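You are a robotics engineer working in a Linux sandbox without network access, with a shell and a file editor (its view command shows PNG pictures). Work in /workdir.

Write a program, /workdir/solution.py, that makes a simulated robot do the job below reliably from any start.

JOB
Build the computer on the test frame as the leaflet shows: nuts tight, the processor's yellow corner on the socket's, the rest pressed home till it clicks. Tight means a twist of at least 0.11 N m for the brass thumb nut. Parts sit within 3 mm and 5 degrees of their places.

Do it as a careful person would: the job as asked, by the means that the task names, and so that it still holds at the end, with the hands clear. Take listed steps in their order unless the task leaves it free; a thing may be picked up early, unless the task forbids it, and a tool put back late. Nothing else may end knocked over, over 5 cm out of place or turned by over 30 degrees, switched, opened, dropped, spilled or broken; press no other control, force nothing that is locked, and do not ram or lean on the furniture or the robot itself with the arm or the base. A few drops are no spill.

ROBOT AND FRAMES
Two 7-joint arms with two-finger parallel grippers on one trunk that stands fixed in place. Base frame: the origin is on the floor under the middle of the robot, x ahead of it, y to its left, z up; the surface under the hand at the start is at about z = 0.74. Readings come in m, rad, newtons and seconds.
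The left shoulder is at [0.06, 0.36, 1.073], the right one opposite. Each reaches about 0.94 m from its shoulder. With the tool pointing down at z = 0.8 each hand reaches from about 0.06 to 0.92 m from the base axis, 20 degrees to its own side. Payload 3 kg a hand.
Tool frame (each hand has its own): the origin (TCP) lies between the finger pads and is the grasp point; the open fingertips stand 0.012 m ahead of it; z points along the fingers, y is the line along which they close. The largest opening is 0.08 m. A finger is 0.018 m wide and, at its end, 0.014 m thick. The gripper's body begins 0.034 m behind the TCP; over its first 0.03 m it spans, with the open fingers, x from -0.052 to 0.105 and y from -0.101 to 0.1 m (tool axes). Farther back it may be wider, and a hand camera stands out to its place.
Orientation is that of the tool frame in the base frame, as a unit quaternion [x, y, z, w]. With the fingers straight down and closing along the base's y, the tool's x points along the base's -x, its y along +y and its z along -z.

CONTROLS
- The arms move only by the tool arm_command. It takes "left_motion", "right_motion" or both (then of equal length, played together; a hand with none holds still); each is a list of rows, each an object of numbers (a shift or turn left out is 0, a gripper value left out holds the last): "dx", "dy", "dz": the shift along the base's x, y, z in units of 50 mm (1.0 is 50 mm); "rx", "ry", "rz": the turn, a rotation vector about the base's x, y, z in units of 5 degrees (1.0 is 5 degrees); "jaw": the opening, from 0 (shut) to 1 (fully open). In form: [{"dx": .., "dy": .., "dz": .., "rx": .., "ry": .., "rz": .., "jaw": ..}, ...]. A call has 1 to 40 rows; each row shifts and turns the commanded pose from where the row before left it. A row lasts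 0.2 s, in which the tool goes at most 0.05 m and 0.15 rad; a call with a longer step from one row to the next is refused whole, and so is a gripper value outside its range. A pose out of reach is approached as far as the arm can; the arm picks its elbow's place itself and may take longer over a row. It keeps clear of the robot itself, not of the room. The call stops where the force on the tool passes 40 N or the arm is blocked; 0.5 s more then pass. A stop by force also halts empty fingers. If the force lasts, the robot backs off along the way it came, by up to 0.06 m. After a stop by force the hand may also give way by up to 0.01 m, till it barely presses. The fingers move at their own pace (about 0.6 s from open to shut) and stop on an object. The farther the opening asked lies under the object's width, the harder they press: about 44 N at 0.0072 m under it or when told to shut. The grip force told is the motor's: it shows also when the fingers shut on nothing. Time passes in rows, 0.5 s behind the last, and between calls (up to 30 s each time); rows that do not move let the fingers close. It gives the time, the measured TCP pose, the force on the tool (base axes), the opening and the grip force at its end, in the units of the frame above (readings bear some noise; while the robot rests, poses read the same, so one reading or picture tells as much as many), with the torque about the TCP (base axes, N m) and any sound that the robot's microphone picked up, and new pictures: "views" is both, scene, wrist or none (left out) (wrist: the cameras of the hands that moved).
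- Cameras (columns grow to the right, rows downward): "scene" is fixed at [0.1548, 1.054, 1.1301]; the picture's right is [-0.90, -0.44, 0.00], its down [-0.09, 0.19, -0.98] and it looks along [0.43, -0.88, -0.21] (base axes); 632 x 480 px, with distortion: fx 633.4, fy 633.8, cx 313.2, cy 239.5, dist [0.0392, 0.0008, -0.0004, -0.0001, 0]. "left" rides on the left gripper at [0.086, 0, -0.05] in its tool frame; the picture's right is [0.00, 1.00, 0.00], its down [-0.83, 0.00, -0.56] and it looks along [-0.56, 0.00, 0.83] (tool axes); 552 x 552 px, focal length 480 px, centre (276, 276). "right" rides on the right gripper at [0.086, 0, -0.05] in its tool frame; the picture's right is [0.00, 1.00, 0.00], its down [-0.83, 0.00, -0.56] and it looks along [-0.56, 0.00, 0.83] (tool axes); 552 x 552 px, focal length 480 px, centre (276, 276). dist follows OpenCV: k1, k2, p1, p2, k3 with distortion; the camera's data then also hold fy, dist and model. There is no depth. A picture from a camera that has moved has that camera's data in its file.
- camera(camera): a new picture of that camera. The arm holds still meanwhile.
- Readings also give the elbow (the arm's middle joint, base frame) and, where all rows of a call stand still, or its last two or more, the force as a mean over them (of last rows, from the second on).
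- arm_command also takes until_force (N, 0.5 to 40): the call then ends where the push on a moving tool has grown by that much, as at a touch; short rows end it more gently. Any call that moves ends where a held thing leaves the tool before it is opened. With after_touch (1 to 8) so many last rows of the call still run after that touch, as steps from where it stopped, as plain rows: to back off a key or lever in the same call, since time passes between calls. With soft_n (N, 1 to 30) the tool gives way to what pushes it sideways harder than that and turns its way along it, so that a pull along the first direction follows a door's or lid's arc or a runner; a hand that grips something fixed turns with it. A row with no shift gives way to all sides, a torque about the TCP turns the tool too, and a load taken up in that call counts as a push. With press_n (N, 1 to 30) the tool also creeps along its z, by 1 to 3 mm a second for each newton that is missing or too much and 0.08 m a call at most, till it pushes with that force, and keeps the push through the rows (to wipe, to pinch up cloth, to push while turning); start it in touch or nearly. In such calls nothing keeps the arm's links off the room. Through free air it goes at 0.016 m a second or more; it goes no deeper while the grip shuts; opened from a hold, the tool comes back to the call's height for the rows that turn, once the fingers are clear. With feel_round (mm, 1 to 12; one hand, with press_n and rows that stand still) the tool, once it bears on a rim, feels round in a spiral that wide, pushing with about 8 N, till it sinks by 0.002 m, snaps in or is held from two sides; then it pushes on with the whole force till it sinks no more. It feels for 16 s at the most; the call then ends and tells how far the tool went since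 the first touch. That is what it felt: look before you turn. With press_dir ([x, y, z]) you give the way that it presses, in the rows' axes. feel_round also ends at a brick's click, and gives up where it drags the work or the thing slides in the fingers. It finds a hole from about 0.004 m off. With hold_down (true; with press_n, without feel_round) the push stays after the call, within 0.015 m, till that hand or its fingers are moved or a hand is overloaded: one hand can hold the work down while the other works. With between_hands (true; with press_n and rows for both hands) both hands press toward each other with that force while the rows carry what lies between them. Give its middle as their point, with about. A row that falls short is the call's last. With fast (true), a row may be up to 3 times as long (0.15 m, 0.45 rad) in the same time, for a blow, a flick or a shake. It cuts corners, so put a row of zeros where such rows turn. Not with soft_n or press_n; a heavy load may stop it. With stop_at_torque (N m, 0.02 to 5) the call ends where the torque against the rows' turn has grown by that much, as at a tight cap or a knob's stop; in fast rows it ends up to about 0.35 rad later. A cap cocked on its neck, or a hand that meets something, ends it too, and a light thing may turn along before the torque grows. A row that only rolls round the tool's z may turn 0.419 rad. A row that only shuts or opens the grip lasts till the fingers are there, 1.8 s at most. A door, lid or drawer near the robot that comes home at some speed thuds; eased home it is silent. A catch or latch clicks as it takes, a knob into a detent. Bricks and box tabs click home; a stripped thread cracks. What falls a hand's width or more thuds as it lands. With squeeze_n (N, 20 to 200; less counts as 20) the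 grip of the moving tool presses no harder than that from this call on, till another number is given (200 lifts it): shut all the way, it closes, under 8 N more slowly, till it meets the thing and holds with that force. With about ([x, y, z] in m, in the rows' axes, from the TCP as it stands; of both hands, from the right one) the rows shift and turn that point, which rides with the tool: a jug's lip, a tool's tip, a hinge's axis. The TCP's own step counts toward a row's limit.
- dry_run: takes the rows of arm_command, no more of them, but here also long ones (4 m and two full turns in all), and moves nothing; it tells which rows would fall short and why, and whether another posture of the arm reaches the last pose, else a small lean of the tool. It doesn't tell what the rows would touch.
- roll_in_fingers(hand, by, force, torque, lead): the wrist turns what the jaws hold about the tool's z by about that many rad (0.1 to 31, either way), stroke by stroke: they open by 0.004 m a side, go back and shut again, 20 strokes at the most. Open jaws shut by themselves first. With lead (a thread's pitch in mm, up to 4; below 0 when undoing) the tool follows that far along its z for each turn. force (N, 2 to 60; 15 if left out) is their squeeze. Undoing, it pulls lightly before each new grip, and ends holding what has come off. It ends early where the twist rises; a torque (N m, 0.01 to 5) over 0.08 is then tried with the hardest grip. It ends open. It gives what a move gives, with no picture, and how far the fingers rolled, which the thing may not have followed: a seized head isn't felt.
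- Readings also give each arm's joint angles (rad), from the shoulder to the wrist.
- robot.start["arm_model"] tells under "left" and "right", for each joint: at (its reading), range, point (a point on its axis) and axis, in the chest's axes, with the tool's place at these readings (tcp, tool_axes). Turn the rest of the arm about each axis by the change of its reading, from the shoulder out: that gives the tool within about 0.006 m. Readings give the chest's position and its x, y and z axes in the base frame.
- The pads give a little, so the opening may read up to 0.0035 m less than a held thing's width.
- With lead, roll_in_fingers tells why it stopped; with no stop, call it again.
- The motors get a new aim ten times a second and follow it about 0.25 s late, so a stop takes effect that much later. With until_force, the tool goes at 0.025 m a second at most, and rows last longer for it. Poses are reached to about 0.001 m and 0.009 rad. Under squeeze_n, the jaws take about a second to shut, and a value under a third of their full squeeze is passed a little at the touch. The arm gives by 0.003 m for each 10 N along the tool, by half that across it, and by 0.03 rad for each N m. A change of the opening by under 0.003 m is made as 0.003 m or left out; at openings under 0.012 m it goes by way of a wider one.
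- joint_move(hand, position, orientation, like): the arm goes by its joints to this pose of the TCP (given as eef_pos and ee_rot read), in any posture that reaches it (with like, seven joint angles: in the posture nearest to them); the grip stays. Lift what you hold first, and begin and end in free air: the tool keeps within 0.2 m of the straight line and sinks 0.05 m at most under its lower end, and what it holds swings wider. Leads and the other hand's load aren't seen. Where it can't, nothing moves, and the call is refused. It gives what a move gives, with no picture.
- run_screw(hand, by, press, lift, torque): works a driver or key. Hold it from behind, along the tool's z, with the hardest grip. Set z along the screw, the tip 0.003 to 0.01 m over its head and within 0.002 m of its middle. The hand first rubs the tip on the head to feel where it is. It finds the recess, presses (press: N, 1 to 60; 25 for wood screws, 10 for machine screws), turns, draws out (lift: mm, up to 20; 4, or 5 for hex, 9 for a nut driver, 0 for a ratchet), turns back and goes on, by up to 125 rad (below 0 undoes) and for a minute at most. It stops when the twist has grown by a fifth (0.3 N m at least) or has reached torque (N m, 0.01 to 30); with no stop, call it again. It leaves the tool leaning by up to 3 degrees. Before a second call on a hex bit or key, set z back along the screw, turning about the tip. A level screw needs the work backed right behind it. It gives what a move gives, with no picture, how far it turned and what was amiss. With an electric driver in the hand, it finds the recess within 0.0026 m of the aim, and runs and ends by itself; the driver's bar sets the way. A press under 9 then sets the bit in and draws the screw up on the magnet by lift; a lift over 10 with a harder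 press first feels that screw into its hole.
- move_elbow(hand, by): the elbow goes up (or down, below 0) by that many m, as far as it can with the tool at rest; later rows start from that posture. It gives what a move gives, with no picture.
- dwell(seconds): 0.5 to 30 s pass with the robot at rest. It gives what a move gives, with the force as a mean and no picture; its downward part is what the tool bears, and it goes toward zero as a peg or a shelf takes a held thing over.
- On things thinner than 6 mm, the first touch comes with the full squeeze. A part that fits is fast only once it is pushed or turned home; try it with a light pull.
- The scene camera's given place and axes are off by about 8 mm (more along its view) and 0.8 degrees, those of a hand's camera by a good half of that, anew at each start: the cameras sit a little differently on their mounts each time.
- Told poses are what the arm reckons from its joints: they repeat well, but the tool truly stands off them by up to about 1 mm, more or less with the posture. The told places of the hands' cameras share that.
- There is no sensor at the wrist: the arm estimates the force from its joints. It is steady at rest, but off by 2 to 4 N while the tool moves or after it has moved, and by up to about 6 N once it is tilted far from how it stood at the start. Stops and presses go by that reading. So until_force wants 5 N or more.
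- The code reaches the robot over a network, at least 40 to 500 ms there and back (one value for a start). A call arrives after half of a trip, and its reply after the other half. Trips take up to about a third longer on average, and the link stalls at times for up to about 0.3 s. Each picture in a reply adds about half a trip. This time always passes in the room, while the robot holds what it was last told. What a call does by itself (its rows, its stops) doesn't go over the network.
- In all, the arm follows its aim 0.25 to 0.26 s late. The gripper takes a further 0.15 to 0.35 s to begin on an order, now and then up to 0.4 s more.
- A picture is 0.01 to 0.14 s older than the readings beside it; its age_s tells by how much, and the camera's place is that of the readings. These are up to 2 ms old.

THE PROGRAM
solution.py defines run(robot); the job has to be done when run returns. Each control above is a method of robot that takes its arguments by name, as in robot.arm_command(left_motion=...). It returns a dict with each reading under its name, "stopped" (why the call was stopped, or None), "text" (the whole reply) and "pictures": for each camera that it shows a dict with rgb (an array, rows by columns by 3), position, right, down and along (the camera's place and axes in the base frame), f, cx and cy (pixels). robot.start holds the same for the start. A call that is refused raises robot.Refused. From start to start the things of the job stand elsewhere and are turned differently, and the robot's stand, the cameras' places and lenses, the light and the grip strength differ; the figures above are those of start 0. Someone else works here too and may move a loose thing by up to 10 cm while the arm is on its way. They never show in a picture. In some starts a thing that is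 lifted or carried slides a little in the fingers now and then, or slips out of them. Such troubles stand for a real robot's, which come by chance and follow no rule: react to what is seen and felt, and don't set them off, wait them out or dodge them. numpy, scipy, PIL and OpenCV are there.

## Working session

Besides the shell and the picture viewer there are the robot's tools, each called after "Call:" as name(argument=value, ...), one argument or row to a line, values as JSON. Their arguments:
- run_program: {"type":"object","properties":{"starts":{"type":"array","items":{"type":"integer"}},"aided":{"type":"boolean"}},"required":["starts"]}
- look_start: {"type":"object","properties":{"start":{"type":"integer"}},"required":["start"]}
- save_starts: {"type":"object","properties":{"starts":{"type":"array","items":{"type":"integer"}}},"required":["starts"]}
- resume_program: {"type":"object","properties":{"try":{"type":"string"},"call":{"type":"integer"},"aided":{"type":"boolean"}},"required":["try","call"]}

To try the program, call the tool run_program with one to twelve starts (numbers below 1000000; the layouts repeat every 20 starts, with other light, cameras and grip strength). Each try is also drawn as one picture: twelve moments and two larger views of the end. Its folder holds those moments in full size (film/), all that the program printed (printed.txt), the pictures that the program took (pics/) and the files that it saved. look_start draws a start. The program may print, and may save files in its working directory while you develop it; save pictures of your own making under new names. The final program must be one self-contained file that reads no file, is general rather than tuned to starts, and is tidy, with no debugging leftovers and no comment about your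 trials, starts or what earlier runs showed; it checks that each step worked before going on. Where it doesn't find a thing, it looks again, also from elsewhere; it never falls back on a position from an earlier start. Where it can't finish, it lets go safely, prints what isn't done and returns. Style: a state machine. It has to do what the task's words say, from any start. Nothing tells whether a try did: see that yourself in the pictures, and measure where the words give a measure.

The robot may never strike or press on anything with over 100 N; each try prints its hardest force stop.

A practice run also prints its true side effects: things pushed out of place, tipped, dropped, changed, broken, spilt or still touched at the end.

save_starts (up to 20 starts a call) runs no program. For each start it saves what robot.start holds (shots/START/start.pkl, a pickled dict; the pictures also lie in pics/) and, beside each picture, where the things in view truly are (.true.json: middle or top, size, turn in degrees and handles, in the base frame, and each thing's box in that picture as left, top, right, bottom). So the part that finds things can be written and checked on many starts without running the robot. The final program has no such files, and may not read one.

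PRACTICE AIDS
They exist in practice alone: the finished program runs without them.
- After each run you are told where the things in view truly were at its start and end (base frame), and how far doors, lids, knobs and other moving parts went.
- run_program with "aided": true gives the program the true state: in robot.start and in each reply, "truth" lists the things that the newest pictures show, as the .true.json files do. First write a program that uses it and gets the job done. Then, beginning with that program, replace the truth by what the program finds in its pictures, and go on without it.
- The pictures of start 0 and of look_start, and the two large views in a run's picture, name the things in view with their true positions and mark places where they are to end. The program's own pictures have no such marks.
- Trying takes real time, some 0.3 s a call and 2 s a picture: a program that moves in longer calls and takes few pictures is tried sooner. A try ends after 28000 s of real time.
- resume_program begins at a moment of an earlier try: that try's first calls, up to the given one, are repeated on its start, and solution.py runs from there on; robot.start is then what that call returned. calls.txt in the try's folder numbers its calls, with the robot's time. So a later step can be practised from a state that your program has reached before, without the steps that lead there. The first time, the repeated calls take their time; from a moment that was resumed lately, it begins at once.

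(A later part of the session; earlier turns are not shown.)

```bash
cd /workdir && cat src/25_parts.py
```

```text
# ---------------------------------------------------------------- the things of the job

class State(Enum):
    SURVEY = auto()
    CHOOSE = auto()
    FIND = auto()
    PICK = auto()
    HAND_OVER = auto()
    SET_ASIDE = auto()
    INSERT = auto()
    SCREW = auto()
    INSPECT = auto()
    PUSH = auto()
    RECOVER = auto()
    FINISH = auto()
    END = auto()


Hold = namedtuple("Hold", "pose width cost square", defaults=[True])
PAD = np.array(list(product(np.arange(-9, 9.1, 1.5), [0], np.arange(-7.5, 12.1, 1.5)))) * MM


def way_out(tool):
    """The steepest direction in which open fingers slide off what they hold."""
    way = UP - tool[2, 1] * tool[:3, 1]
    return way / np.linalg.norm(way)


def crowding(room):
    """Near zero with room all round, more for each thing that is close, endless at a touch."""
    return (np.exp(-room / (2 * MM)) + 0.05 * np.exp(-room / (10 * MM))).sum() if room.min() > 0 else np.inf


def from_above(spots, widths, leans=(0,), cost=0.0):
    """Holds down onto the upright part: the TCP's spots, the best first, and the width for each yaw of the hand."""
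    return [Hold(pose(np.array(spot) * MM, facing(yaw + flip, lean)), width * MM, cost + 0.03 * rank + abs(lean) / 150)
            for (rank, spot), (yaw, width), flip, lean in product(enumerate(spots), widths.items(), (0, 180), leans)]


def from_side(spots, widths, leans=(0,)):
    """The same for the part lying on either of its x faces, in the axes that it then has."""
    return [hold._replace(pose=pose(rotation=turn("z", flip) @ turn("y", -90)) @ hold.pose)
            for hold in from_above(spots, widths, leans) for flip in (0, 180)]


def from_all_sides(shape, asides, leans, skews=((0, 0),)):
    """Holds down onto each of the shape's faces, wherever the pads get a fair bite of it."""
    holds = []
    for rotation in Rotation.create_group("O").as_matrix():
        lying, corners = Body(shape, pose(rotation=rotation)), box_corners(shape.solids).reshape(-1, 3) @ rotation.T
        top, size = corners.max(0), np.ptp(corners, axis=0)
        depths = {min(share * size[2], 22 * MM) for share in (0.85, 0.65, 0.45)}
        for aside, depth, lean, (yaw, roll) in product(asides, depths, leans, skews):
            axes, square = turn("x", roll) @ facing(yaw, lean), not (yaw or roll)
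            tips = top - size * [0.5 - aside, 0.5, 0] + UP * (9 * MM * abs(axes[2, 0]) - depth)
            tool = pose(tips - 12 * MM * axes[:, 2], axes)
            pad, across = apply(inverse(lying.pose) @ tool, PAD), axes[:, 1] @ rotation
            one, other = (0.1 - distances(pad + 0.1 * side, -side[None], shape.solids, 0) for side in (across, -across))
            width = one.max() + other.max() + MM
            bite = ((one > one.max() - 1.5 * MM) & (other > other.max() - 1.5 * MM) if square else one > -1).sum()
            if bite >= 6 and width < FULL_OPENING - 5 * MM:
                tool = shifted(tool, axes[:, 1] * (one.max() - other.max()) / 2)
                if gaps(hand_shape(width + 3 * MM).solids, tool, lying, way_out(tool) * 0.06).min() > MM:
                    cost = 0.3 + 8 / bite + 10 * abs(aside) * size[0] + abs(lean) / 150 + (abs(yaw) + abs(roll)) / 40
                    holds.append(Hold(inverse(lying.pose) @ tool, width, cost, square))
    return holds


def resting(shape, rotation=np.eye(3), support=FLOOR):
    """The pose over the table of a shape that lies, so turned, on a support of that height."""
    lowest = (box_corners(shape.solids) @ rotation[2]).min()
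    return pose(UP * (support * MM - lowest), rotation)


@dataclass(eq=False)
class Kind:
    """A sort of thing. Lengths are in millimetres."""
    name: str
    shape: Shape
    toppled: Shape = None           # its shape when it does not stand, if more shows then
    support: float = FLOOR          # height over the table at which it usually stands
    poses: tuple = (np.eye(3),)     # the ways in which it can lie
    turns: int = 1                  # how often it looks the same in a full turn
    holds: tuple = ()
    seats: tuple = ()               # its places on the frame or the board
    rim: float = 0.0                # height over its seat at which it meets its socket
    fixing: State = State.CHOOSE    # what makes it fast
    top: tuple = (0, 0, 0)          # where to push it home

    @property
    def rests(self):
        return [resting(self.shape, rotation, self.support) for rotation in self.poses]

    @property
    def tumbles(self):
        """All the ways in which it may come to lie, some 30 degrees apart."""
        counts = {lean: 1 if self is NUT else max(round(12 * np.sin(np.radians(lean)) / 4) * 4, 1) for lean in range(0, 31 if self is BOARD else 181, 30)}
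        return [turn("y", lean) @ turn("z", 360 * k / count) for lean, count in counts.items() for k in range(max(count // self.turns, 1))]

    @property
    def freedom(self):
        """How it can move in a fit, along its own axes."""
        return ROUND if self is NUT else FREE

    @cached_property
    def any_holds(self):
        return from_all_sides(self.toppled or self.shape, (0, 0.15, -0.15, 0.3, -0.3, 0.44, -0.44), (0, -20, 15, 30, 44))

    @cached_property
    def skew_holds(self):
        """Holds that do not meet the faces squarely: good enough to take it somewhere else."""
        return from_all_sides(self.toppled or self.shape, (0, 0.25, -0.25), (0, 25), list(product((0, 12, -12, 24, -24), (0, 20, -20)))[1:])

    @cached_property
    def giving_holds(self):
        """Holds from the side or from below that leave room for the other hand to take it from above."""
        holds = []
        for hold in self.any_holds:
            if -0.4 < hold.pose[2, 2] < 0.9:
                giver = Body(hand_shape(hold.width), hold.pose)
                cost = min(crowding(gaps(hand_shape(taker.width + 5 * MM).solids, taker.pose, giver, UP * 0.06))
                           for taker in self.holds if tilt(taker.pose) > 130)
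                holds += [hold._replace(cost=hold.cost + cost)] * int(cost < np.inf)
        return holds

    def shape_at(self, place):
        return self.toppled if self.toppled and tilt(place) > 40 else self.shape


class Thing(Body):
    def __init__(self, kind, place):
        super().__init__(kind.shape_at(place), place)
        self.kind, self.score = kind, 0.0


UPRIGHT, ON_SIDE = np.eye(3), turn("y", 90)
NUT_HOLD = 20.5 * MM
FRAME = Kind("test frame", frame_shape(), support=0, turns=4)
BOARD_TRAY = Kind("mainboard tray", board_tray_shape(), support=0, turns=4)
PARTS_TRAY = Kind("component tray", parts_tray_shape(), support=0, turns=4)
LEAFLET = Kind("leaflet", leaflet_shape(), support=0, poses=(turn("x", 61.7),))
BOARD = Kind("mainboard", board_shape(), support=12.7, rim=12, seats=[offset(z=BOARD_SEAT)],
             holds=from_above([(-73.3, 0, 29)], {90: 24}))
NUT = Kind("thumb nut", nut_shape(), toppled_nut(), turns=8, rim=10.4, fixing=State.SCREW,
           seats=[offset(a * STUD_PITCH, b * STUD_PITCH) for a, b in CORNERS],
           holds=from_above([(0, 0, NUT_HOLD / MM)], {0: 16, 45: 16, 90: 16, 135: 16}) + from_above([(0, 0, 23.5)], {0: 16, 90: 16}, cost=0.5))
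PROCESSOR = Kind("processor", processor_shape(), toppled_processor(), support=12.8, rim=2.3, seats=[offset(-20, 22, 3.15)],
                 holds=from_above([(0, 0, 12.4)], {0: 37.4}))
COOLER = Kind("chipset cooler", cooler_shape(), toppled_cooler(), turns=2, rim=2.3, fixing=State.PUSH, top=(0, 0, 15.8),
              seats=[offset(-20, -36, 2.1)], holds=from_above([(0, 0, 19)], {0: 22, 90: 27.9}, (0, 15, -15)))
SINK = Kind("heat sink", sink_shape(), toppled_sink(), turns=4, rim=5.9, fixing=State.PUSH, top=(0, 0, 29.7),
            seats=[offset(-20, 22, 8.7)], holds=from_above([(0, 0, 26)], {0: 54.6, 90: 54.6}))
FAN = Kind("fan", fan_shape(), toppled_fan(), turns=4, rim=5.7, fixing=State.PUSH, top=(0, 0, 15),
           seats=[offset(-20, 22, 38.4)], holds=from_above([(0, 0, 16), (0, 0, 21), (0, 0, 22.5)], {0: 50, 90: 50}, (0, 15, -15)))
POWER = Kind("power module", power_shape(), toppled_power(), poses=(UPRIGHT, ON_SIDE), turns=2, rim=9.5, fixing=State.PUSH,
             top=(0, 0, 33.7), seats=[offset(75, 0, 0.5)],
             holds=from_above([(0, 0, 33)], {90: 11.4})
             + from_side([(17, 0, 8.3), (22, 0, 8.3), (13, 0, 8.3), (17, 0, 11), (22, 0, 11), (13, 0, 11)], {0: 51.5})
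             + from_side([(16.85, y, z) for z in (8.3, 11) for y in (0, 12, -12)], {90: 33.7}))
MEMORY = Kind("memory module", memory_shape(), toppled_memory(), support=10.5, rim=5.8, fixing=State.PUSH, top=(0, 0, 32.7),
              seats=[offset(31, 12, 1), offset(53, 12, 1)],
              holds=from_above([(0, y, 31) for y in (0, 27, -30, 32)], {90: 5.6})
              + from_above([(0, y, 35) for y in (0, 27, -30, 32)] + [(0, -47, 31)], {90: 5.6}, cost=0.4))
CARD = Kind("graphics card", card_shape(), toppled_card(), rim=5.8, fixing=State.PUSH, top=(-1.6, 6.1, 66.7),
            seats=[offset(-2.7, -72.2, 0.6)], holds=from_above([(x, -0.2, 60) for x in (0, 15, -15, 32, -32)], {0: 17}))
TRAYS = (BOARD_TRAY, PARTS_TRAY)
FURNITURE = (FRAME, *TRAYS, LEAFLET)
SLOTTED = (MEMORY, CARD)
PARTS = (BOARD, NUT, PROCESSOR, COOLER, SINK, FAN, POWER, MEMORY, CARD)
```

```bash
cd /workdir && cat src/30_vision.py src/35_detect.py
```

```text
# ---------------------------------------------------------------- vision

MOUNT_SPREAD = spread(3, 3, 3, 0.4, 0.4, 0.4)
POSTURE_SPREAD = spread(0.3, 0.3, 0.3, 0.04, 0.04, 0.04)
RESTING = spread(30, 30, 0.5, 0.3, 0.3, 30)
STANDING = spread(30, 30, 1, 0.1, 0.1, 30)
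UNTILTED = spread(30, 30, 30, 0.2, 0.2, 30)
FREE = spread(30, 30, 30, 30, 30, 30)
ROUND = spread(30, 30, 30, 30, 30, 0.1)
CLAMPED = spread(0.4, 0.3, 3, 0.3, 3, 0.5)
SLIDING = spread(0.1, 0.1, 3, 0.1, 0.1, 0.1)
RECOGNISED = 0.3
LIKELY, FOUND, SURE = 0.2, 0.29, 0.36
OVERLAP = 12 * MM
FACING_ROBOT = -90.0
SLANTS = 8
# For each colour: its lowest hue, its highest, its highest in a glare, and its least tint.
HUES = {Colour.RED: (-17, 17, 24, 0.3), Colour.ORANGE: (9, 37, 64, 0.36), Colour.YELLOW: (38, 67, 70, 0.3), Colour.METAL: (18, 66, 66, 0.16),
        Colour.BEIGE: (24, 52, 66, 0.2), Colour.GREEN: (78, 176, 176, 0.09), Colour.PURPLE: (240, 325, 340, 0.15)}


def finger_boxes(opening):
    half = opening / 2 / MM
    boxes = []
    for side in (-1, 1):
        boxes += [box(0, side * (half + 7), 19, 15, -10, 13), box(0, side * (half + 14), 23, 27, -40, -6)]
    return np.array(boxes) * MM


def sample(image, pixels):
    flat = pixels.reshape(-1, pixels.shape[-2], 2).astype(np.float32)
    values = cv2.remap(image, flat, None, cv2.INTER_LINEAR, borderMode=cv2.BORDER_CONSTANT)
    return values.reshape(pixels.shape[:-1] + image.shape[2:])


class Mount:
    """A hand's camera: its lens, how it is told to sit on the tool, and how far that is off."""

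    def __init__(self, picture, tool):
        axes = np.array([picture["right"], picture["down"], picture["along"]]).T
        self.told = inverse(tool) @ pose(picture["position"], Rotation.from_matrix(axes).as_matrix())
        self.error = np.eye(4)
        self.focal, self.centre = picture["f"], np.array([picture["cx"], picture["cy"]]) - 0.5
        self.size = np.array(np.shape(picture["rgb"])[1::-1])


class Sight:
    """What a hand's camera can see from a tool pose."""

    def __init__(self, tool, mount, opening, load=None):
        self.tool, self.told = tool, tool @ mount.told
        self.mount, self.fingers, self.load = mount, finger_boxes(opening), load

    @property
    def eye(self):
        return self.told @ self.mount.error

    def pixels(self, local):
        return local[..., :2] / np.maximum(local[..., 2:], 0.01) * self.mount.focal + self.mount.centre

    def project(self, points):
        return self.pixels(apply(inverse(self.eye), points))

    def frames(self, points):
        pixels = self.project(points)
        return ((pixels > 4) & (pixels < self.mount.size - 5)).all(-1)

    def sees(self, points, bodies=()):
        """Which of these points are in the picture, and not behind the fingers, their load or the bodies."""
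        seen, eye = self.frames(points), self.eye[:3, 3]
        for solids, place in [(self.fingers, self.tool)] + [(b.shape.solids, b.pose) for b in (self.load, *bodies) if b]:
            back = inverse(place)
            seen[seen] = ~hidden(apply(back, points[seen]), apply(back, eye), solids)
        return seen


class View(Sight):
    """One picture of a hand's camera, with its gradients."""

    def __init__(self, picture, tool, mount, opening):
        super().__init__(tool, mount, opening)
        self.rgb = np.asarray(picture["rgb"])
        self.smooth = smooth = cv2.GaussianBlur(self.rgb.astype(np.float32), (0, 0), 0.8)
        light = cv2.GaussianBlur(smooth.mean(2), (0, 0), 4)[..., None] + 40
        self.gx = cv2.Sobel(smooth, -1, 1, 0, scale=1 / 8) / light
        self.gy = cv2.Sobel(smooth, -1, 0, 1, scale=1 / 8) / light
        self.tensor = np.dstack([(a * b).sum(2) for a, b in ((self.gx, self.gx), (self.gx, self.gy), (self.gy, self.gy))])

    @cached_property
    def colours(self):
        """For each colour, how well each pixel has it."""
        hue, saturation, value = cv2.split(cv2.cvtColor(self.smooth / 255, cv2.COLOR_RGB2HSV))
        tint, glare, maps = saturation - 0.03 / (value + 0.01), np.clip((value - 0.94) / 0.04, 0, 1), {}
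        for colour, (low, high, highest, least) in HUES.items():
            half = (high - low + glare * (highest - high)) / 2
            vivid = np.clip((tint - least * (1 - 0.55 * glare)) / 0.1 + 0.5, 0, 1)
            maps[colour] = vivid * np.clip((half - np.abs(wrap(hue - low - half))) / 6 + 0.5, 0, 1)
        maps[Colour.METAL] = np.maximum(maps[Colour.METAL], value > 0.9)
        maps[Colour.GREY] = np.clip(3 - tint / 0.08 - 1.4 * maps[Colour.GREEN], 0, 1)
        maps[Colour.BLACK] = maps[Colour.GREY] * np.clip((0.55 - value) / 0.15, 0, 1)
        return maps

    def edges(self):
        """For each pixel: its ray, the direction across its edge, and that edge's strength."""
        xx, xy, yy = cv2.split(self.tensor)
        angle = np.arctan2(2 * xy, xx - yy) / 2
        rays = (np.dstack(np.meshgrid(*map(np.arange, self.mount.size))) - self.mount.centre) / self.mount.focal
        return rays, np.dstack([np.cos(angle), np.sin(angle)]), np.sqrt(np.hypot(2 * xy, xx - yy))

    @cached_property
    def slants(self):
        """For each compass direction, how well each pixel shows an edge that runs so on a level surface."""
        rays, across, strength = self.edges()
        normals = np.dstack([across, -(across * rays).sum(2)]) @ self.eye[:2, :3].T
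        compass = np.arctan2(normals[..., 1], normals[..., 0]).astype(np.float32)
        strength = strength ** 2 / (self.tensor[..., 0] + self.tensor[..., 2] + 0.04 ** 2)
        return [strength * np.maximum(np.cos(2 * (compass - np.pi * k / SLANTS)), 0) ** 2 for k in range(SLANTS)]

    def likeness(self, body):
        """The body's shape, with the edges that this picture shows on it in place of its own."""
        rays, across, strength = self.edges()
        ridges = cv2.Canny(*cv2.split((across * strength[..., None] * 10000).astype(np.int16)), 400, 700, L2gradient=True) > 0
        eye = inverse(body.pose) @ self.eye
        rays = np.c_[rays[ridges], np.ones(ridges.sum())] @ eye[:3, :3].T
        depths = distances(eye[:3, 3], rays, body.shape.solids, 0.7 * MM)
        points = eye[:3, 3] + rays * np.minimum(depths, 1)[:, None]
        kept = np.flatnonzero((depths < 1) & self.sees(apply(body.pose, points)))
        kept = kept[::len(kept) // 400 + 1]
        shape = copy(body.shape)
        shape.points, shape.tangents = points[kept], across[ridges][kept] @ [-eye[:3, 1], eye[:3, 0]]
        return shape


def find_edges(view, eye, body, seen, reach):
    """For the body's seen edge points: how far off the picture's nearest strong edge lies."""
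    world = apply(body.pose, body.shape.points[seen])
    local = apply(inverse(eye), world)
    at = view.pixels(local)
    along = view.pixels(local + body.shape.tangents[seen] @ body.pose[:3, :3].T @ eye[:3, :3] * 1e-4) - at
    along /= np.linalg.norm(along, axis=1, keepdims=True) + 1e-12
    normal = np.c_[-along[:, 1], along[:, 0]]
    steps = np.arange(-reach - 0.5, reach + 0.6, 0.5)
    across = 0
    for slide in (-1.5, 0, 1.5):
        spots = (at + slide * along)[:, None] + steps[:, None] * normal[:, None]
        across = across + sample(view.gx, spots) * normal[:, None, :1] + sample(view.gy, spots) * normal[:, None, 1:]
    strength = np.linalg.norm(across, axis=2) / 3
    middle, before, after = strength[:, 1:-1], strength[:, :-2], strength[:, 2:]
    peaks = middle * (middle >= before) * (middle > after) * np.exp(-0.5 * (steps[1:-1] / reach) ** 2)
    best, rows = peaks.argmax(1), np.arange(len(at))
    m, b, a = middle[rows, best], before[rows, best], after[rows, best]
    shift = steps[1:-1][best] + 0.25 * np.clip((a - b) / np.maximum(2 * m - a - b, 1e-9), -1, 1)
    weight = (peaks[rows, best] > 0) * m ** 2 / (m ** 2 + 0.04 ** 2)
    pull = np.c_[normal, -(normal * local[:, :2]).sum(1) / local[:, 2]] * view.mount.focal / local[:, 2:]
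    return world, local, pull, shift, weight


def adjust(bodies, views, spreads, others=(), axes=np.eye(3), reaches=(4, 3, 2, 1.5, 1.5), calibrate=False):
    """Moves the bodies, and with calibrate the camera's mount, till the edges lie on the pictures'.

    The last view's told pose counts as true; the farther another is from it, the more it may be off.
    """
    mount, starts = views[0].mount, [body.pose for body in bodies]
    slack = np.zeros((len(views), 6))
    first_view = 6 + 6 * len(bodies)
    size = first_view + 6 * len(views)
    both = np.kron(np.eye(2), axes)
    prior = np.zeros((size, size))
    prior[:6, :6] = np.diag((MOUNT_SPREAD * (1 if calibrate else 1e-4)) ** -2)
    for i, sigma in enumerate(spreads):
        prior[6 + 6 * i:12 + 6 * i, 6 + 6 * i:12 + 6 * i] = both @ np.diag(sigma ** -2) @ both.T
    ways = [np.linalg.norm(difference(view.tool, views[-1].tool) * [1, 1, 1, 0.1, 0.1, 0.1]) for view in views]
    prior[first_view:, first_view:] = np.diag(np.outer(np.clip(np.array(ways) / 0.1, 1e-3, 1.3), POSTURE_SPREAD).ravel() ** -2)
    everything = list(bodies) + list(others)
    seen = [[view.sees(b.points, everything) for b in bodies] for view in views]
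    for reach in reaches:
        state = np.r_[difference(mount.error, np.eye(4)) * calibrate,
                      np.ravel([difference(b.pose, s) for b, s in zip(bodies, starts)]), slack.ravel()]
        matrix, vector = prior.copy(), -prior @ state
        agreed, counted = np.zeros((2, len(bodies), len(views)))
        for v, view in enumerate(views):
            eye = view.eye @ nudged(np.eye(4), slack[v])
            for i, body in enumerate(bodies):
                if seen[v][i].sum() < 4:
                    continue
                world, local, pull, shift, weight = find_edges(view, eye, body, seen[v][i], reach)
                weight = weight / (1 + (shift / (0.45 * reach)) ** 2) ** 2
                outer = pull @ eye[:3, :3].T
                by_eye = -np.c_[pull, np.cross(local, pull)]
                jacobian = np.c_[by_eye, outer, np.cross(world - body.pose[:3, 3], outer), by_eye]
                columns = np.r_[0:6, 6 + 6 * i:12 + 6 * i, first_view + 6 * v:first_view + 6 * v + 6]
                matrix[np.ix_(columns, columns)] += jacobian.T @ (jacobian * weight[:, None])
                vector[columns] += jacobian.T @ (weight * shift)
                agreed[i, v], counted[i, v] = weight.sum(), len(weight)
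        step = np.linalg.solve(matrix, vector)
        if calibrate:
            mount.error = nudged(mount.error, step[:6])
        for i, body in enumerate(bodies):
            body.pose = nudged(body.pose, step[6 + 6 * i:12 + 6 * i])
            body.support = agreed[i].sum() / max(counted[i].sum(), 10)
            body.evidence = agreed[i].sum()
            body.weakest = (agreed[i] / np.maximum(counted[i], 10)).min()
        slack += step[first_view:].reshape(-1, 6)
    return slack


def sliding(direction, millimetres):
    return [np.r_[direction / np.linalg.norm(direction) * millimetres * MM, 0, 0, 0]]


def turning(axis, degrees, lever=np.zeros(3)):
    return [np.r_[np.cross(axis, lever), axis] * np.radians(degrees)]


def level(millimetres, degrees):
    """The ways in which a thing can move on a level surface."""
    return sliding(np.eye(3)[0], millimetres) + sliding(np.eye(3)[1], millimetres) + turning(UP, degrees)


def edge_scores(body, view, twists, others=(), limit=260):
    """How well the body's edges meet the picture's after each of the twists."""
    seen = np.flatnonzero(view.sees(body.points, [body, *others]))
    if len(seen) < 8:
        return np.zeros(len(twists))
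    seen = seen[np.linspace(0, len(seen) - 1, min(limit, len(seen))).astype(int)]
    back = inverse(view.eye)
    arms = body.shape.points[seen] @ body.pose[:3, :3].T
    local = apply(back, arms + body.pose[:3, 3])
    along = view.pixels(local + body.shape.tangents[seen] @ (back @ body.pose)[:3, :3].T * 1e-4) - view.pixels(local)
    along = (along / (np.linalg.norm(along, axis=1, keepdims=True) + 1e-12)).astype(np.float32)
    scores = []
    for part in np.array_split(twists, len(twists) // 2000 + 1):
        moved = arms @ (back[:3, :3] @ spin(part[:, 3:])).transpose(0, 2, 1)
        spots = view.pixels(moved + apply(back, part[:, :3] + body.pose[:3, 3])[:, None])
        xx, xy, yy = np.moveaxis(sample(view.tensor, spots), -1, 0)
        across = xx * along[:, 1] ** 2 - 2 * xy * along[:, 0] * along[:, 1] + yy * along[:, 0] ** 2
        scores.append((across ** 2 / ((xx + yy + 0.04 ** 2) * (xx + yy) + 1e-12)).mean(1))
    return np.concatenate(scores)


def search(body, views, ranges, sigma, others=(), axes=np.eye(3), tries=3):
    """Finds the body within the ranges (twists, either way) of where it is believed to be, and fits it there."""
    counts = []
    for twist in ranges:
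        moved = apply(nudged(body.pose, twist), body.shape.points)
        shifts = [np.linalg.norm(view.project(moved) - view.project(body.points), axis=1) for view in views]
        counts.append(int(np.clip(np.median(shifts, axis=1).max() / 1.7 + 0.7, 0, 60)))
    ticks = np.stack(np.meshgrid(*[np.arange(-n, n + 1) for n in counts]), -1).reshape(-1, len(ranges))
    twists = ticks / np.maximum(counts, 1) @ np.array(ranges)
    scores = sum(edge_scores(body, view, twists, others) for view in views)
    picks = []
    for _ in range(tries):
        picks.append(scores.argmax())
        scores[np.linalg.norm(ticks - ticks[picks[-1]], axis=1) < 2.5] = 0
    fits = [Body(body.shape, nudged(body.pose, twist)) for twist in [np.zeros(6), *twists[picks]]]
    for fit in fits:
        adjust([fit], views, [sigma], others, axes, reaches=(3, 2, 1.5, 1.5))
    best = max(fits, key=lambda fit: fit.evidence)
    body.pose, body.support, body.weakest, body.evidence = best.pose, best.support, best.weakest, best.evidence
    return body.support


def outshines(body, rival, view):
    """Whether a body meets the picture clearly better than its rival, on the edges where the two differ."""
    seen = view.sees(body.points, [body]) & view.sees(rival.points, [rival])
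    if seen.sum() < 4:
        return False
    (there, _, pull, *ours), (here, _, _, *theirs) = (find_edges(view, view.eye, b, seen, 1.5) for b in (body, rival))
    differ = np.abs(((there - here) @ view.eye[:3, :3] * pull).sum(1)) > 1.5
    gain, loss = (weight / (1 + (shift / 0.7) ** 2) ** 2 for shift, weight in (ours, theirs))
    return (gain - loss)[differ].sum() > 0.2 * differ.sum() + 2


def slid(body, view):
    """The held body where it is now, if it has clearly slid or swung in the fingers; else where it was."""
    axes, best = view.tool[:3, :3], Body(body.shape, body.pose)
    drop, drift = sliding(axes[:, 2], 12), sliding(axes[:, 0], 8)
    swing = turning(axes[:, 1], 15, body.pose[:3, 3] - view.tool[:3, 3])
    for ranges, sigma in ((drop, SLIDING), (drop + swing, CLAMPED), (drop + drift, CLAMPED)):
        fit = Body(body.shape, body.pose)
        best.support = max(best.support, search(fit, [view], ranges, sigma, axes=axes))
        if outshines(fit, best, view):
            best = fit
    return best


def calibrate(body, views):
    """Works out how the camera sits on the hand from several pictures of a resting body."""
    mount, marks, seen = views[0].mount, body.shape.points[::7], []
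    for view in views:
        fit, ray = Body(body.shape, body.pose), body.middle - view.eye[:3, 3]
        if np.linalg.norm(ray) > 0.19:
            search(fit, [view], level(14, 1.5) + sliding(ray, 14), FREE)
            adjust([fit], [view], [FREE])
        if fit.support > 0.42:
            visible = marks[view.sees(apply(fit.pose, marks))]
            seen.append((view, visible, view.project(apply(fit.pose, visible))))

    def misfit(values):
        error, place = nudged(np.eye(4), values[:6]), nudged(body.pose, values[6:])
        return np.concatenate([values[:6] / MOUNT_SPREAD] + [
            (view.pixels(apply(inverse(view.told @ error) @ place, points)) - pixels).ravel() / 3
            for view, points, pixels in seen])

    if len(seen) < 4:
        return False
    values = least_squares(misfit, np.zeros(12), x_scale=0.001, loss="soft_l1").x
    mount.error, body.pose = nudged(np.eye(4), values[:6]), nudged(body.pose, values[6:])
    adjust([body], views, [FREE], calibrate=True)
    return body.support > 0.45


def follow(thing, view, others):
    """Fits a thing near where it is believed to be, keeping its height and tilt, and scores how well it shows there."""
    fit, ray = Body(thing.shape, thing.pose), thing.middle - view.eye[:3, 3]
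    search(fit, [view], level(9, 3) + sliding(ray, 7), spread(30, 30, 10, 0.4, 0.4, 30), others)
    score = fit.support * paintwork(fit, view, others)
    if fit.support < RECOGNISED or score < LIKELY:
        thing.score = 0.0
    else:
        thing.score, ray = max(thing.score, score * view.frames(fit.points).mean()), fit.middle - view.eye[:3, 3]
        shift = fit.middle - thing.middle + ray * (thing.middle[2] - fit.middle[2]) / ray[2]
        thing.pose = nudged(thing.pose, np.r_[shift, 0, 0, difference(fit.pose, thing.pose)[5]])
    return thing.score


def paintwork(body, view, others):
    """How well the worst of the body's colours shows where it should."""
    shares = []
    for colour, points in body.shape.paint.items():
        points = apply(body.pose, points)
        points = points[view.sees(points, [body, *others])]
        if len(points) > 2:
            shares.append(sample(view.colours[colour], view.project(points)).mean())
    return min(1.0, 1.25 * min(shares, default=0.0))


def scan(shape, rest, span, view, reach=1.0):
    """Scores each level place and yaw of a resting shape on a grid under the camera, and yields scores and poses, best first."""
    eye, size = view.eye[:3, 3], Body(shape, rest).radius
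    rays = np.c_[(np.array(CORNERS + [(0, 0)]) * view.mount.size / 2) / view.mount.focal, np.ones(5)] @ view.eye[:3, :3].T
    ground = eye + rays * np.clip((rest[2, 3] - eye[2]) / np.minimum(rays[:, 2:], -0.1), 0, 0.9)
    ground = np.clip(ground, ground[-1] - reach, ground[-1] + reach)
    pixel = np.linalg.norm(ground[-1] - eye) / view.mount.focal
    cell = max(1.5 * pixel, size / 28)
    margin = int(np.linalg.norm(shape.points, axis=1).max() / cell) + 2
    corner = ground[:, :2].min(0) - margin * cell
    columns, rows = (np.ptp(ground[:, :2], axis=0) / cell).astype(int)

    @lru_cache(None)
    def spread_out(channel):
        image = view.colours[channel - SLANTS] if channel >= SLANTS else view.slants[channel]
        width = int(cell / pixel / 2 + 0.7) * 2 + 1
        return cv2.dilate((image * 255).astype(np.uint8), np.ones((width, width), np.uint8))

    @lru_cache(None)
    def layer(channel, level):
        lens = np.array([[view.mount.focal, 0, view.mount.centre[0]], [0, view.mount.focal, view.mount.centre[1]], [0, 0, 1]])
        plane = np.c_[np.eye(3)[:, :2] * cell, np.r_[corner, level * cell] - eye]
        return cv2.warpPerspective(spread_out(channel), lens @ view.eye[:3, :3].T @ plane, (columns + 2 * margin, rows + 2 * margin),
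                                   flags=cv2.INTER_NEAREST | cv2.WARP_INVERSE_MAP, borderValue=70).astype(np.uint16)

    def average(channels, points):
        total = np.zeros((rows, columns), np.uint16)
        for channel, (x, y, z) in zip(channels, np.rint(points / cell).astype(int) + [margin, margin, 0]):
            total += layer(channel, z)[y:y + rows, x:x + columns]
        return total.astype(np.float32) / (255 * max(len(points), 1))

    few = np.random.default_rng(0).permutation(len(shape.points))[:120]
    painted = np.concatenate(list(shape.paint.values()))
    paints = np.concatenate([[SLANTS + colour] * len(points) for colour, points in shape.paint.items()])
    yaws = FACING_ROBOT + span * np.linspace(-0.5, 0.5, int(np.radians(span) * size / cell) + 1, endpoint=False)
    places = [pose(rotation=turn("z", yaw)) @ rest for yaw in yaws]
    scores = np.zeros((len(places), rows, columns), np.float32)
    for k, place in enumerate(places):
        lookout = apply(inverse(place), eye - ground[-1] * [1, 1, 0])
        edges = few[~hidden(shape.points[few], lookout, shape.solids)][:60]
        normals = np.cross(shape.points[edges] - lookout, shape.tangents[edges]) @ place[:3, :3].T
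        slants = np.rint(heading(normals.T) / 180 * SLANTS).astype(int) % SLANTS
        shown = ~hidden(painted, lookout, shape.solids)
        scores[k] = 0.7 * average(slants, apply(place, shape.points[edges])) + 0.3 * average(paints[shown], apply(place, painted[shown]))
    while scores.max() > 0.5:
        k, row, column = np.unravel_index(scores.argmax(), scores.shape)
        yield scores[k, row, column], shifted(places[k], [*corner + (margin + np.array([column, row])) * cell, 0])
        scores[np.arange(k - 4, k + 5) % len(places), max(row - 5, 0):row + 6, max(column - 5, 0):column + 6] = 0


def clash(thing, other):
    """Whether two things cannot both be where they seem to be."""
    if (thing.kind in TRAYS) != (other.kind in TRAYS) and (thing.kind in PARTS or other.kind in PARTS):
        return False
    return gaps(thing.shape.solids, thing.pose, other).min() < -2.5 * MM


def detect(kind, view, table, others):
    """All that looks like a thing of that kind in the picture."""
    found = []
    for rest in kind.rests:
        span = 60 if kind is LEAFLET else 360 / kind.turns if rest[2, 2] > 0.9 else 360
        for promise, place in islice(scan(kind.shape_at(rest), raised(rest, table), span, view), 4 + 2 * len(kind.seats)):
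            thing = Thing(kind, place)
            if follow(thing, view, others) and view.sees(thing.points).mean() > 0.7:
                thing.score *= min(promise / 0.8, 1) if kind in TRAYS else 1
                found.append(thing)
    return found


def track_down(kind, views, table, heights, reach, others, hunches, places=1):
    """The best fits, in any pose and at so many places, of a part whose foot is at one of these heights, in pictures from several sides."""
    def rate(thing):
        painted = np.mean([paintwork(thing, view, others) for view in views])
        shown = np.mean([view.sees(thing.points, others).mean() for view in views])
        clear = thing.foot > table - 3 * MM and all(gaps(thing.shape.solids, thing.pose, other).min() > -min(0.6 * thing.radius, OVERLAP) for other in others)
        new = all(gaps(np.zeros((1, 2, 3)), pose(thing.middle), other).min() > 2 * MM for other in others if other.shape is kind.shape)
        thing.score = thing.support * painted * min(shown / 0.7, 1) * clear * new

    def merit(thing):
        """Of two fits that are better than chance, the one that explains more edges."""
        return thing.score + max(thing.score - 0.25, 0) * thing.evidence / max(thing.support, 0.25)

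    def same(thing, other):
        x, _, z = np.diag(thing.pose[:3, :3].T @ other.pose[:3, :3])
        return np.linalg.norm(thing.middle - other.middle) < 3 * MM and z > 0.99 and (kind.turns > 1 or x > 0.9)

    def best(things, count):
        kept = []
        for thing in sorted(things, key=merit, reverse=True):
            rivals = [other for other in kept if np.linalg.norm(thing.middle - other.middle) < 0.03]
            if len(kept) < count and len(rivals) < count / places and not any(same(thing, other) for other in rivals):
                kept.append(thing)
        return kept

    things = []
    for rotation, height in product(kind.tumbles, heights):
        shape = kind.shape_at(pose(rotation=rotation))
        span = 360 / kind.turns if abs(rotation[2, 2]) > 0.99 else 360
        for _, place in islice(scan(shape, raised(resting(shape, rotation, 0), height), span, views[0], reach), 4 + 2 * len(kind.seats)):
            thing = Thing(kind, place)
            twists = np.linspace(-1, 1, 41)[:, None] * sliding(thing.middle - views[0].eye[:3, 3], 30)
            scores = sum(edge_scores(thing, view, twists, limit=100) for view in views) / len(views)
            thing.pose, thing.support = nudged(place, twists[scores.argmax()]), scores.max()
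            rate(thing)
            things.append(thing)
    for count, degrees in ((36, 0), (12, 15), (6, 8)):
        things = [Thing(kind, thing.pose) for thing in best(things, count) + list(hunches) * (not degrees)]
        for thing in things:
            if kind is NUT and 10 < tilt(thing.pose) < 170:
                thing.pose = unrolled(thing.pose)
            swings = [twist for axis in np.eye(3)[:2] for twist in turning(axis, degrees, thing.pose[:3, 3] - thing.middle)]
            search(thing, views, swings + sliding(thing.middle - views[0].eye[:3, 3], 6), kind.freedom, others, thing.pose[:3, :3], tries=1)
            adjust([thing], views, [kind.freedom], others, thing.pose[:3, :3], reaches=(5, 4, 3, 2, 1.5, 1.5))
            rate(thing)
    return best(things, 6)


def likeliest(things, wanted, certain=()):
    """The certain things, and the best-scored others that can be there with them, no more of each kind than wanted."""
    kept = list(certain)
    for thing in sorted(things, key=lambda thing: -thing.score):
        if thing not in kept and sum(other.kind is thing.kind for other in kept) < wanted(thing.kind) and not any(clash(thing, other) for other in kept):
            kept.append(thing)
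    return kept
```

```bash
cd /workdir && cat src/40_motion.py src/50_bench.py
```

```text
# ---------------------------------------------------------------- arms

WRIST_TRAVEL = 152.0
ARM_LENGTH, WRIST_OFFSET, HAND_LENGTH = 0.712, 0.088, 0.2104
FOLDED, CRAMPED = 0.26, 0.31    # from shoulder to wrist: the least, and where the elbow has to swing in


class Arm:
    """One arm, moved to absolute poses, with what it holds."""

    def __init__(self, robot, side):
        self.robot, self.side = robot, side
        self.sign = 1 if side == "left" else -1
        self.shoulder = np.array(robot.start["arm_model"][side]["point"][0]) + robot.start["chest position"]
        self.clicked = self.calibrated = False
        self.load = self.hold = self.grip = self.likeness = None
        self.note(robot.start)
        self.aim, self.mount = self.pose, Mount(self.picture, self.pose)

    def note(self, reply):
        side = self.side
        self.pose = pose(reply[side + "_eef_pos"], Rotation.from_quat(reply[side + "_ee_rot"]).as_matrix())
        self.force, self.opening = np.array(reply[side + "_force"]), reply[side + "_grip_width"]
        self.joints, self.elbow = np.array(reply[side + "_joint angles"]), np.array(reply[side + "_elbow"])
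        self.text, self.stopped, self.picture = reply["text"], reply["stopped"], reply["pictures"].get(side)
        for sound in re.findall(r"snap|pop", " ".join(re.findall(r"heard:.*", self.text))):
            self.clicked = sound == "snap"
        if self.load:
            self.load.pose = self.pose @ self.grip

    def azimuth(self, tool):
        return heading(tool[:3, 3] - self.shoulder)

    def wrist(self, tool):
        """The yaw of a tool pose, counted from the middle of the wrist's travel."""
        return wrap(tool_yaw(tool) - self.azimuth(tool) + 45 * self.sign)

    def stretch(self, tool):
        """The share of the arm's length that a tool pose needs."""
        x, y, z = self.span(tool) @ tool[:3, :3]
        return np.hypot(np.hypot(x, y) - WRIST_OFFSET, z) / ARM_LENGTH

    def span(self, tool):
        """The way from the shoulder to the wrist."""
        return tool[:3, 3] - HAND_LENGTH * tool[:3, 2] - self.shoulder

    def cramped(self, tool):
        return np.linalg.norm(self.span(tool)[:2]) < CRAMPED

    def reaches(self, tool):
        x, y, _ = (0.27 * UP - 0.65 * self.span(tool)) @ tool[:3, :3]
        rolls = [self.wrist(tool), self.wrist(tool) - 60 * self.sign * self.cramped(tool), wrap(heading([x, y]) + 45 * self.sign)]
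        return np.linalg.norm(self.span(tool)) >= FOLDED and self.stretch(tool) < 1 and np.abs(rolls).max() < WRIST_TRAVEL

    def unfolded(self, tool):
        """The tool pose, moved out from the shoulder if the arm cannot fold up so far."""
        span = self.span(tool)
        scale = np.sqrt(max(FOLDED ** 2 - span[2] ** 2, 0)) / np.linalg.norm(span[:2])
        return shifted(tool, span * [1, 1, 0] * max(scale - 1, 0))

    def holds(self, width):
        return -4.5 * MM < self.opening - width < 2 * MM and self.opening > width / 3

    def play(self, path, jaw=None, **options):
        """Runs rows through these poses. False if the call ended early."""
        steps = []
        for start, goal in zip([self.aim] + path, path):
            twist = difference(goal, start)
            count = int(np.linalg.norm(twist[:3]) / 0.049) + 1
            row = dict(zip(("dx", "dy", "dz", "rx", "ry", "rz"), (twist / spread(50, 50, 50, 5, 5, 5) / count).tolist()))
            if jaw is not None:
                row["jaw"] = float(np.clip(jaw / FULL_OPENING, 0, 1))
            steps += [(row, nudged(start, twist * (k + 1) / count)) for k in range(count)]
        for first in range(0, len(steps), 40):
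            rows, places = zip(*steps[first:first + 40])
            self.note(self.robot.arm_command(**{self.side + "_motion": list(rows)}, **options))
            self.aim = places[-1]
            if self.stopped or "out of reach" in self.text:
                self.aim = self.pose
                return False
        if "press_n" in options:
            self.aim = self.pose
        elif np.linalg.norm(self.force) < 5 and not options:
            self.aim = shifted(self.aim, (self.pose[:3, 3] - self.aim[:3, 3]) / 2)
        return True

    def path(self, start, goals, step=0.04):
        """Straight ways through the goals, turning the way round that the wrist allows."""
        way = []
        for goal in goals:
            yaw = self.wrist(goal) - self.wrist(start) + wrap(self.azimuth(goal) - self.azimuth(start))
            rest = Rotation.from_matrix(turn("z", -yaw) @ goal[:3, :3] @ start[:3, :3].T).as_rotvec()
            shift = goal[:3, 3] - start[:3, 3]
            count = int(max(np.linalg.norm(shift) / step, (abs(np.radians(yaw)) + np.linalg.norm(rest)) / 0.14)) + 1
            way += [pose(start[:3, 3] + shift * s, turn("z", yaw * s) @ spin(rest * s) @ start[:3, :3])
                    for s in np.arange(1, count + 1) / count] + [goal]
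            start = goal
        return [self.unfolded(place) for place in way]

    def move(self, *goals, step=0.04, **options):
        if not self.play(self.path(self.aim, goals, step), **options):
            raise Trouble(f"the {self.side} hand was stopped on its way")

    def settle(self, goal, points=np.zeros((1, 3)), within=0.7 * MM):
        """Corrects the tool's pose till the points (in its frame) are where the goal has them."""
        goal = self.unfolded(goal)
        for _ in range(8):
            if np.linalg.norm((apply(goal, points) - apply(self.pose, points))[:, :2], axis=1).max() < within:
                break
            self.move(goal)

    def set_jaws(self, opening):
        self.play([self.aim], jaw=opening)

    def press(self, force, rows=12, **options):
        """Creeps down till the hand bears on something with that force."""
        self.play([self.aim] * rows, press_n=force, press_dir=[0, 0, -1], **options)

    def roll(self, angle, torque):
        """One stroke on a thumb nut: how far the fingers rolled, and whether they met the torque."""
        self.note(self.robot.roll_in_fingers(hand=self.side, by=angle, force=15, torque=torque, lead=THREAD_LEAD))
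        self.aim = self.pose
        rolled = re.search(r"fingers rolled: (-?[\d.]+)", self.text)
        return float(rolled[1]) if rolled else 0.0, "rose to the torque" in self.text

    def roll_to(self, goal):
        """Rolls the open hand round its own axis, then makes up the rest of the way."""
        angle = np.radians(self.wrist(self.aim) - self.wrist(goal))
        shares = np.linspace(0, 1, int(abs(angle) / 0.4) + 2)[1:]
        if not self.play([self.aim @ pose(rotation=spin(UP * angle * share)) for share in shares] + [goal, goal]):
            raise Trouble(f"the {self.side} hand was stopped on its way")

    def untwist(self, roomy):
        """Brings the upper arm back to its plain posture, or without room for that just the elbow back up."""
        if self.cramped(self.pose) or tilt(self.pose) < 130:
            return
        aside = turn("z", heading(self.span(self.pose)))[:, 1]
        if roomy and not -0.3 < self.joints[2] < 0.8:
            like = np.r_[-self.sign * np.radians(self.azimuth(self.pose)) - 0.3, self.joints[1], 0.3, self.joints[3], 0.2, self.joints[5:]]
            quaternion = Rotation.from_matrix(self.aim[:3, :3]).as_quat()
            with suppress(self.robot.Refused):
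                self.note(self.robot.joint_move(hand=self.side, position=self.aim[:3, 3].tolist(),
                                                orientation=quaternion.tolist(), like=like.tolist()))
                self.aim = self.pose
        elif abs((self.elbow - self.shoulder) @ aside) > 0.15:
            self.note(self.robot.move_elbow(hand=self.side, by=0.3))

    def look(self):
        self.note(self.robot.arm_command(**{self.side + "_motion": [{}]}, views="wrist"))
        return View(self.picture, self.pose, self.mount, self.opening)

    def viewpoint(self, target, distance, rotation, above=0.0):
        """The tool pose from which a point shows in the picture's middle, or so many degrees above it."""
        ray = self.mount.told[:3, :3] @ turn("x", above)[:, 2]
        return pose(target - rotation @ (self.mount.told[:3, 3] + distance * ray), rotation)


# ---------------------------------------------------------------- the bench

TABLE_HEIGHT = 0.74
TABLE = Shape([box(500, 0, 3000, 3000, -50, 0)])
UNEXPLORED = Shape([box(500, 0, 3000, 3000, -50, 290)])
TRAVEL_GAP = 12 * MM
ELBOW_ROOM = 0.38

Option = namedtuple("Option", "cost arm hold opening place")
NO_OPTION = Option(np.inf, None, None, None, None)
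Plan = namedtuple("Plan", "pick meeting seating", defaults=[NO_OPTION] * 2)


def cheapest(options):
    return min(options, key=lambda option: option.cost, default=NO_OPTION)


def feasible(options):
    return sorted((option for option in options if option.cost < np.inf), key=lambda option: option.cost)


class Bench:
    """What is known to be on the table, and how the hands get about among it."""

    def __init__(self, robot):
        self.arms = [Arm(robot, side) for side in ("left", "right")]
        self.table, self.ground = TABLE_HEIGHT, UNEXPLORED
        self.things = []
        self.chance, self.whim = np.random.default_rng(0), 0.0

    def other(self, arm):
        return self.arms[arm is self.arms[0]]

    def all(self, kind):
        return [thing for thing in self.things if thing.kind is kind]

    def sure(self, kind):
        return [thing for thing in self.all(kind) if thing.score >= SURE]

    def forget(self, thing):
        self.things = [other for other in self.things if other is not thing]

    def without(self, thing, *instead):
        """The bench as it would be with a thing gone or replaced."""
        bench = copy(self)
        bench.things = [other for other in self.things if other is not thing] + list(instead)
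        return bench

    def around(self, arm, *without):
        """Everything but this arm's hand, its load and the things named."""
        other = self.other(arm)
        return [Body(hand_shape(other.opening), other.pose)] + [thing for thing in self.things if thing not in (arm.load, *without)]

    def fixed(self, *without):
        """The table and what is on it, but for the things named."""
        return [Body(self.ground, pose(UP * self.table))] + [thing for thing in self.things if thing not in without]

    def room(self, arm, tool, opening=None):
        """The least gap round the hand and its load at a tool pose."""
        moving = [(hand_shape(max(arm.opening, opening or 0)).solids, tool)]
        if arm.load:
            moving.append((arm.load.shape.solids, tool @ arm.grip))
        bodies = self.around(arm)[:1] + self.fixed(arm.load)
        return min(gaps(*solids, body).min() for body in bodies for solids in moving)

    # ------------------------------------------------------------ choosing holds

    def option(self, arm, hold, place, part, giver=()):
        """The best opening for the fingers round the part if it stands at place, and how awkward that is."""
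        tool = place @ hold.pose
        if tool[2, 2] > -0.7 or not arm.reaches(tool):
            return NO_OPTION
        widest = hand_shape(FULL_OPENING).solids
        bodies = [body for body in [*self.fixed(part), *giver] if gaps(widest, tool, body, UP * 0.06).min() < 0.04]
        cost = hold.cost + 0.1 * (arm.wrist(tool) / WRIST_TRAVEL) ** 4 + 0.3 * arm.stretch(tool) ** 12
        across, unseen = -arm.sign * tool[1, 3] - 0.15, apply(inverse(hold.pose), part.shape.points)[:, 0].max() - 0.07
        cost += 0.2 * arm.cramped(tool) + 3 * max(across, 0) + 10 * max(unseen, 0) + self.whim * self.chance.random()
        options = []
        for margin in np.array([6, 4, 2.5, 1.6]) * MM:
            opening = min(hold.width + 2 * margin, FULL_OPENING)
            room = [gaps(hand_shape(opening).solids, tool, body, way_out(tool) * 0.06) for body in bodies]
            options.append(Option(cost + crowding(np.concatenate(room + [[margin, margin]])), arm, hold, opening, place))
        return cheapest(options)

    def seating(self, held, part, seat):
        """The best of the part's like turns on its seat, sooner the one that it has."""
        options = []
        for k in range(part.kind.turns):
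            option = self.option(held.arm, held.hold, seat @ offset(yaw=360 * k / part.kind.turns), part)
            if option.cost < np.inf:
                options.append(option._replace(cost=option.cost + abs(difference(option.place, held.place)[5]) / 15))
        return cheapest(options)

    def direct(self, pick, part, seat):
        return Plan(pick, seating=self.seating(pick, part, seat))

    def relayed(self, pick, part, seat):
        """The plan in which the part, held from its side, is shown about upright to the other hand."""
        giver, taker, options = pick.arm, self.other(pick.arm), []
        rise = 90 - tilt(pick.hold.pose)
        if rise < -25:
            return Plan(pick)
        rotation = turn("z", -90 * giver.sign) @ turn("y", max(rise - 15, 0)) @ turn("z", -heading(pick.hold.pose[:3, 2]))
        for shift in product((-0.04, -0.1), (0.0, 0.08, 0.16, -0.08), (0.2, 0.25)):
            place = pose(seat[:3, 3] * [1, 1, 0] + UP * self.table + shift, rotation)
            hand = Body(hand_shape(pick.hold.width), place @ pick.hold.pose)
            if giver.reaches(hand.pose) and giver.stretch(hand.pose) < 0.95:
                if all(gaps(hand.shape.solids, hand.pose, body).min() > 0.025 for body in self.fixed(part)):
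                    options += [self.option(taker, hold, place, part, [hand]) for hold in part.kind.holds]
            if cheapest(options).cost < 1 + pick.hold.cost:
                break
        for meeting in feasible(options)[:8]:
            seating = self.seating(meeting, part, seat)
            if seating.cost < np.inf:
                return Plan(pick, meeting, seating._replace(cost=meeting.cost + seating.cost))
        return Plan(pick)

    def picks(self, part, holds):
        return feasible([self.option(arm, hold, part.pose, part) for arm in self.arms for hold in holds])

    def plan(self, part, seat):
        """How best to pick the part up and get it onto its seat without laying it down; None if there is no such way."""
        def ways():
            yield self.direct, part.kind.holds
            yield self.relayed, part.kind.holds
            yield self.relayed, part.kind.giving_holds * int(tilt(part.pose) > 30)

        for planner, holds in ways():
            plans = (planner(pick, part, seat) for pick in self.picks(part, holds))
            plans = list(islice((plan for plan in plans if plan.seating.arm), 10))
            if plans:
                return min(plans, key=lambda plan: plan.pick.cost + plan.seating.cost)
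        return None

    def lifting(self, part):
        """The plan just to pick the part up, however it lies; None if no hand can get at it."""
        kind = part.kind
        picks = self.picks(part, kind.holds) or self.picks(part, kind.any_holds) or self.picks(part, kind.skew_holds)
        return Plan(picks[0]) if picks else None

    def clearing(self, part, seat):
        """What to take elsewhere, and how, to get to a plan: a thing in the way, else the part itself, else what is next to it."""
        near = [thing for thing in self.things if thing.kind in PARTS and thing is not part and thing.score]
        near = sorted(near, key=lambda thing: gaps(part.shape.solids, part.pose, thing).min())[:3]
        blockers = [thing for thing in near if thing.kind not in SLOTTED and self.without(thing).plan(part, seat)]
        for thing in blockers + [part] + near:
            if plan := self.lifting(thing):
                return thing, plan
        raise Trouble(f"no hand can get at the {part.kind.name}")

    def free_place(self, arm, part, seat):
        """A roomy place in a tray for the held part to lie flat: if may be, one from which it can get to the seat."""
        options, bodies, held = [], self.fixed(part), part.pose[:3, :3]
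        for tray, yaw, askew in product(self.all(BOARD_TRAY) + self.all(PARTS_TRAY), (0, 90, -90), (False, True)):
            rest = resting(part.shape, turn("z", yaw) @ (held if askew else squared(held)))
            for x, y in product(np.arange(-90, 91, 30), np.arange(-110, 111, 27.5)):
                place = shifted(rest, (tray.pose @ offset(x, y))[:3, 3])
                room = [gaps(part.shape.solids, raised(place, 2 * MM), body, UP * 0.1) for body in bodies]
                cost = crowding(np.concatenate(room) / 5) + max(either.stretch(place @ arm.hold.pose) for either in self.arms) ** 8
                if cost < np.inf:
                    option = self.option(arm, arm.hold, place, part)
                    options.append(option._replace(cost=option.cost + cost + abs(yaw) / 900 + 10 * askew))
        for option in feasible(options)[:30] * (seat is not None):
            laid = Thing(part.kind, option.place)
            if self.without(part, laid).plan(laid, seat):
                return option
        return cheapest(options)

    # ------------------------------------------------------------ getting about

    def carry(self, arm, goal, opening=None):
        """Takes the hand, with what it holds, up, across and down to the goal, as low as is safe."""
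        start = arm.aim
        low, high = sorted((start[2, 3], goal[2, 3]))
        for height, detour in product([*high + np.arange(0, 0.36, 0.01), *np.arange(high, low, -0.03)[1:], low], (0.0, 0.12)):
            up, over = raised(start, max(height - start[2, 3], 0)), raised(goal, height - goal[2, 3])
            across = [shifted(up, [-detour, 0, 0]), shifted(over, [-detour, 0, 0])] * (detour > 0) + [over]
            if all(arm.stretch(p) < 1 and self.room(arm, p, opening) > TRAVEL_GAP for p in [up] + arm.path(up, across)):
                if opening is not None and height > start[2, 3]:
                    arm.move(up)
                    up = arm.aim
                arm.move(up, *across, goal, jaw=opening)
                return arm.untwist(not arm.load and self.room(arm, goal) > 0.07)
        raise Trouble(f"there is no free way for the {arm.side} hand")

    def above(self, arm, tool, opening=None):
        """The tool pose, or the nearest above it with room all round."""
        for height in np.arange(0, 0.2, 0.005):
            if self.room(arm, raised(tool, height), opening) > TRAVEL_GAP:
                return raised(tool, height)
        raise Trouble(f"there is no room for the {arm.side} hand")

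    def park(self, arm, beside):
        """Takes the hand off to its own side of a place, unless it is there."""
        if (arm.pose[1, 3] - beside[1]) * arm.sign < ELBOW_ROOM:
            spot = [np.clip(beside[0], 0.42, 0.5), beside[1] + (ELBOW_ROOM + 0.04) * arm.sign, self.table + 0.24]
            self.carry(arm, self.above(arm, pose(spot, facing(0))))

    def make_way(self, arm, target):
        """Gets the other hand, if it is empty, out of this one's way to the target."""
        if not self.other(arm).load:
            self.park(self.other(arm), target)

    def travel(self, arm, tool, opening=None):
        """Takes the hand to the tool pose, or as near above it as there is room; close to the shoulder, from farther out."""
        self.make_way(arm, tool[:3, 3])
        if arm.cramped(tool) and not arm.load and (arm.joints[2] < -0.3 or not arm.cramped(arm.pose) and apart(tool, arm.pose) > 0.15):
            porch = np.r_[arm.shoulder[:2], self.table + 0.22] + turn("z", arm.azimuth(tool))[:, 0] * (CRAMPED + 0.07)
            self.carry(arm, self.above(arm, pose(porch, facing(tool_yaw(tool))), opening), opening)
        self.carry(arm, self.above(arm, tool, opening), opening)

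    def vantage(self, arm, target, distance, yaw=0.0, lean=34.0):
        """The free pose in easy reach, most like the one asked for, from which the camera looks at the target."""
        self.make_way(arm, target)
        turns = product((0, 30, -30, 60, -60, 90, -90, 135, -135, 180), (0, -12, -24, -36, -48), (1, 0.85, 1.2))
        for swing, tip, scale in sorted(turns, key=lambda t: abs(t[0]) / 60 - t[1] / 12 + 8 * abs(t[2] - 1)):
            tool = arm.viewpoint(target, distance * scale, facing(yaw + swing, lean + tip))
            if arm.reaches(tool) and 0.31 < arm.stretch(tool) < 0.97 and self.room(arm, tool, FULL_OPENING) > 2 * TRAVEL_GAP:
                return tool
        return None
```

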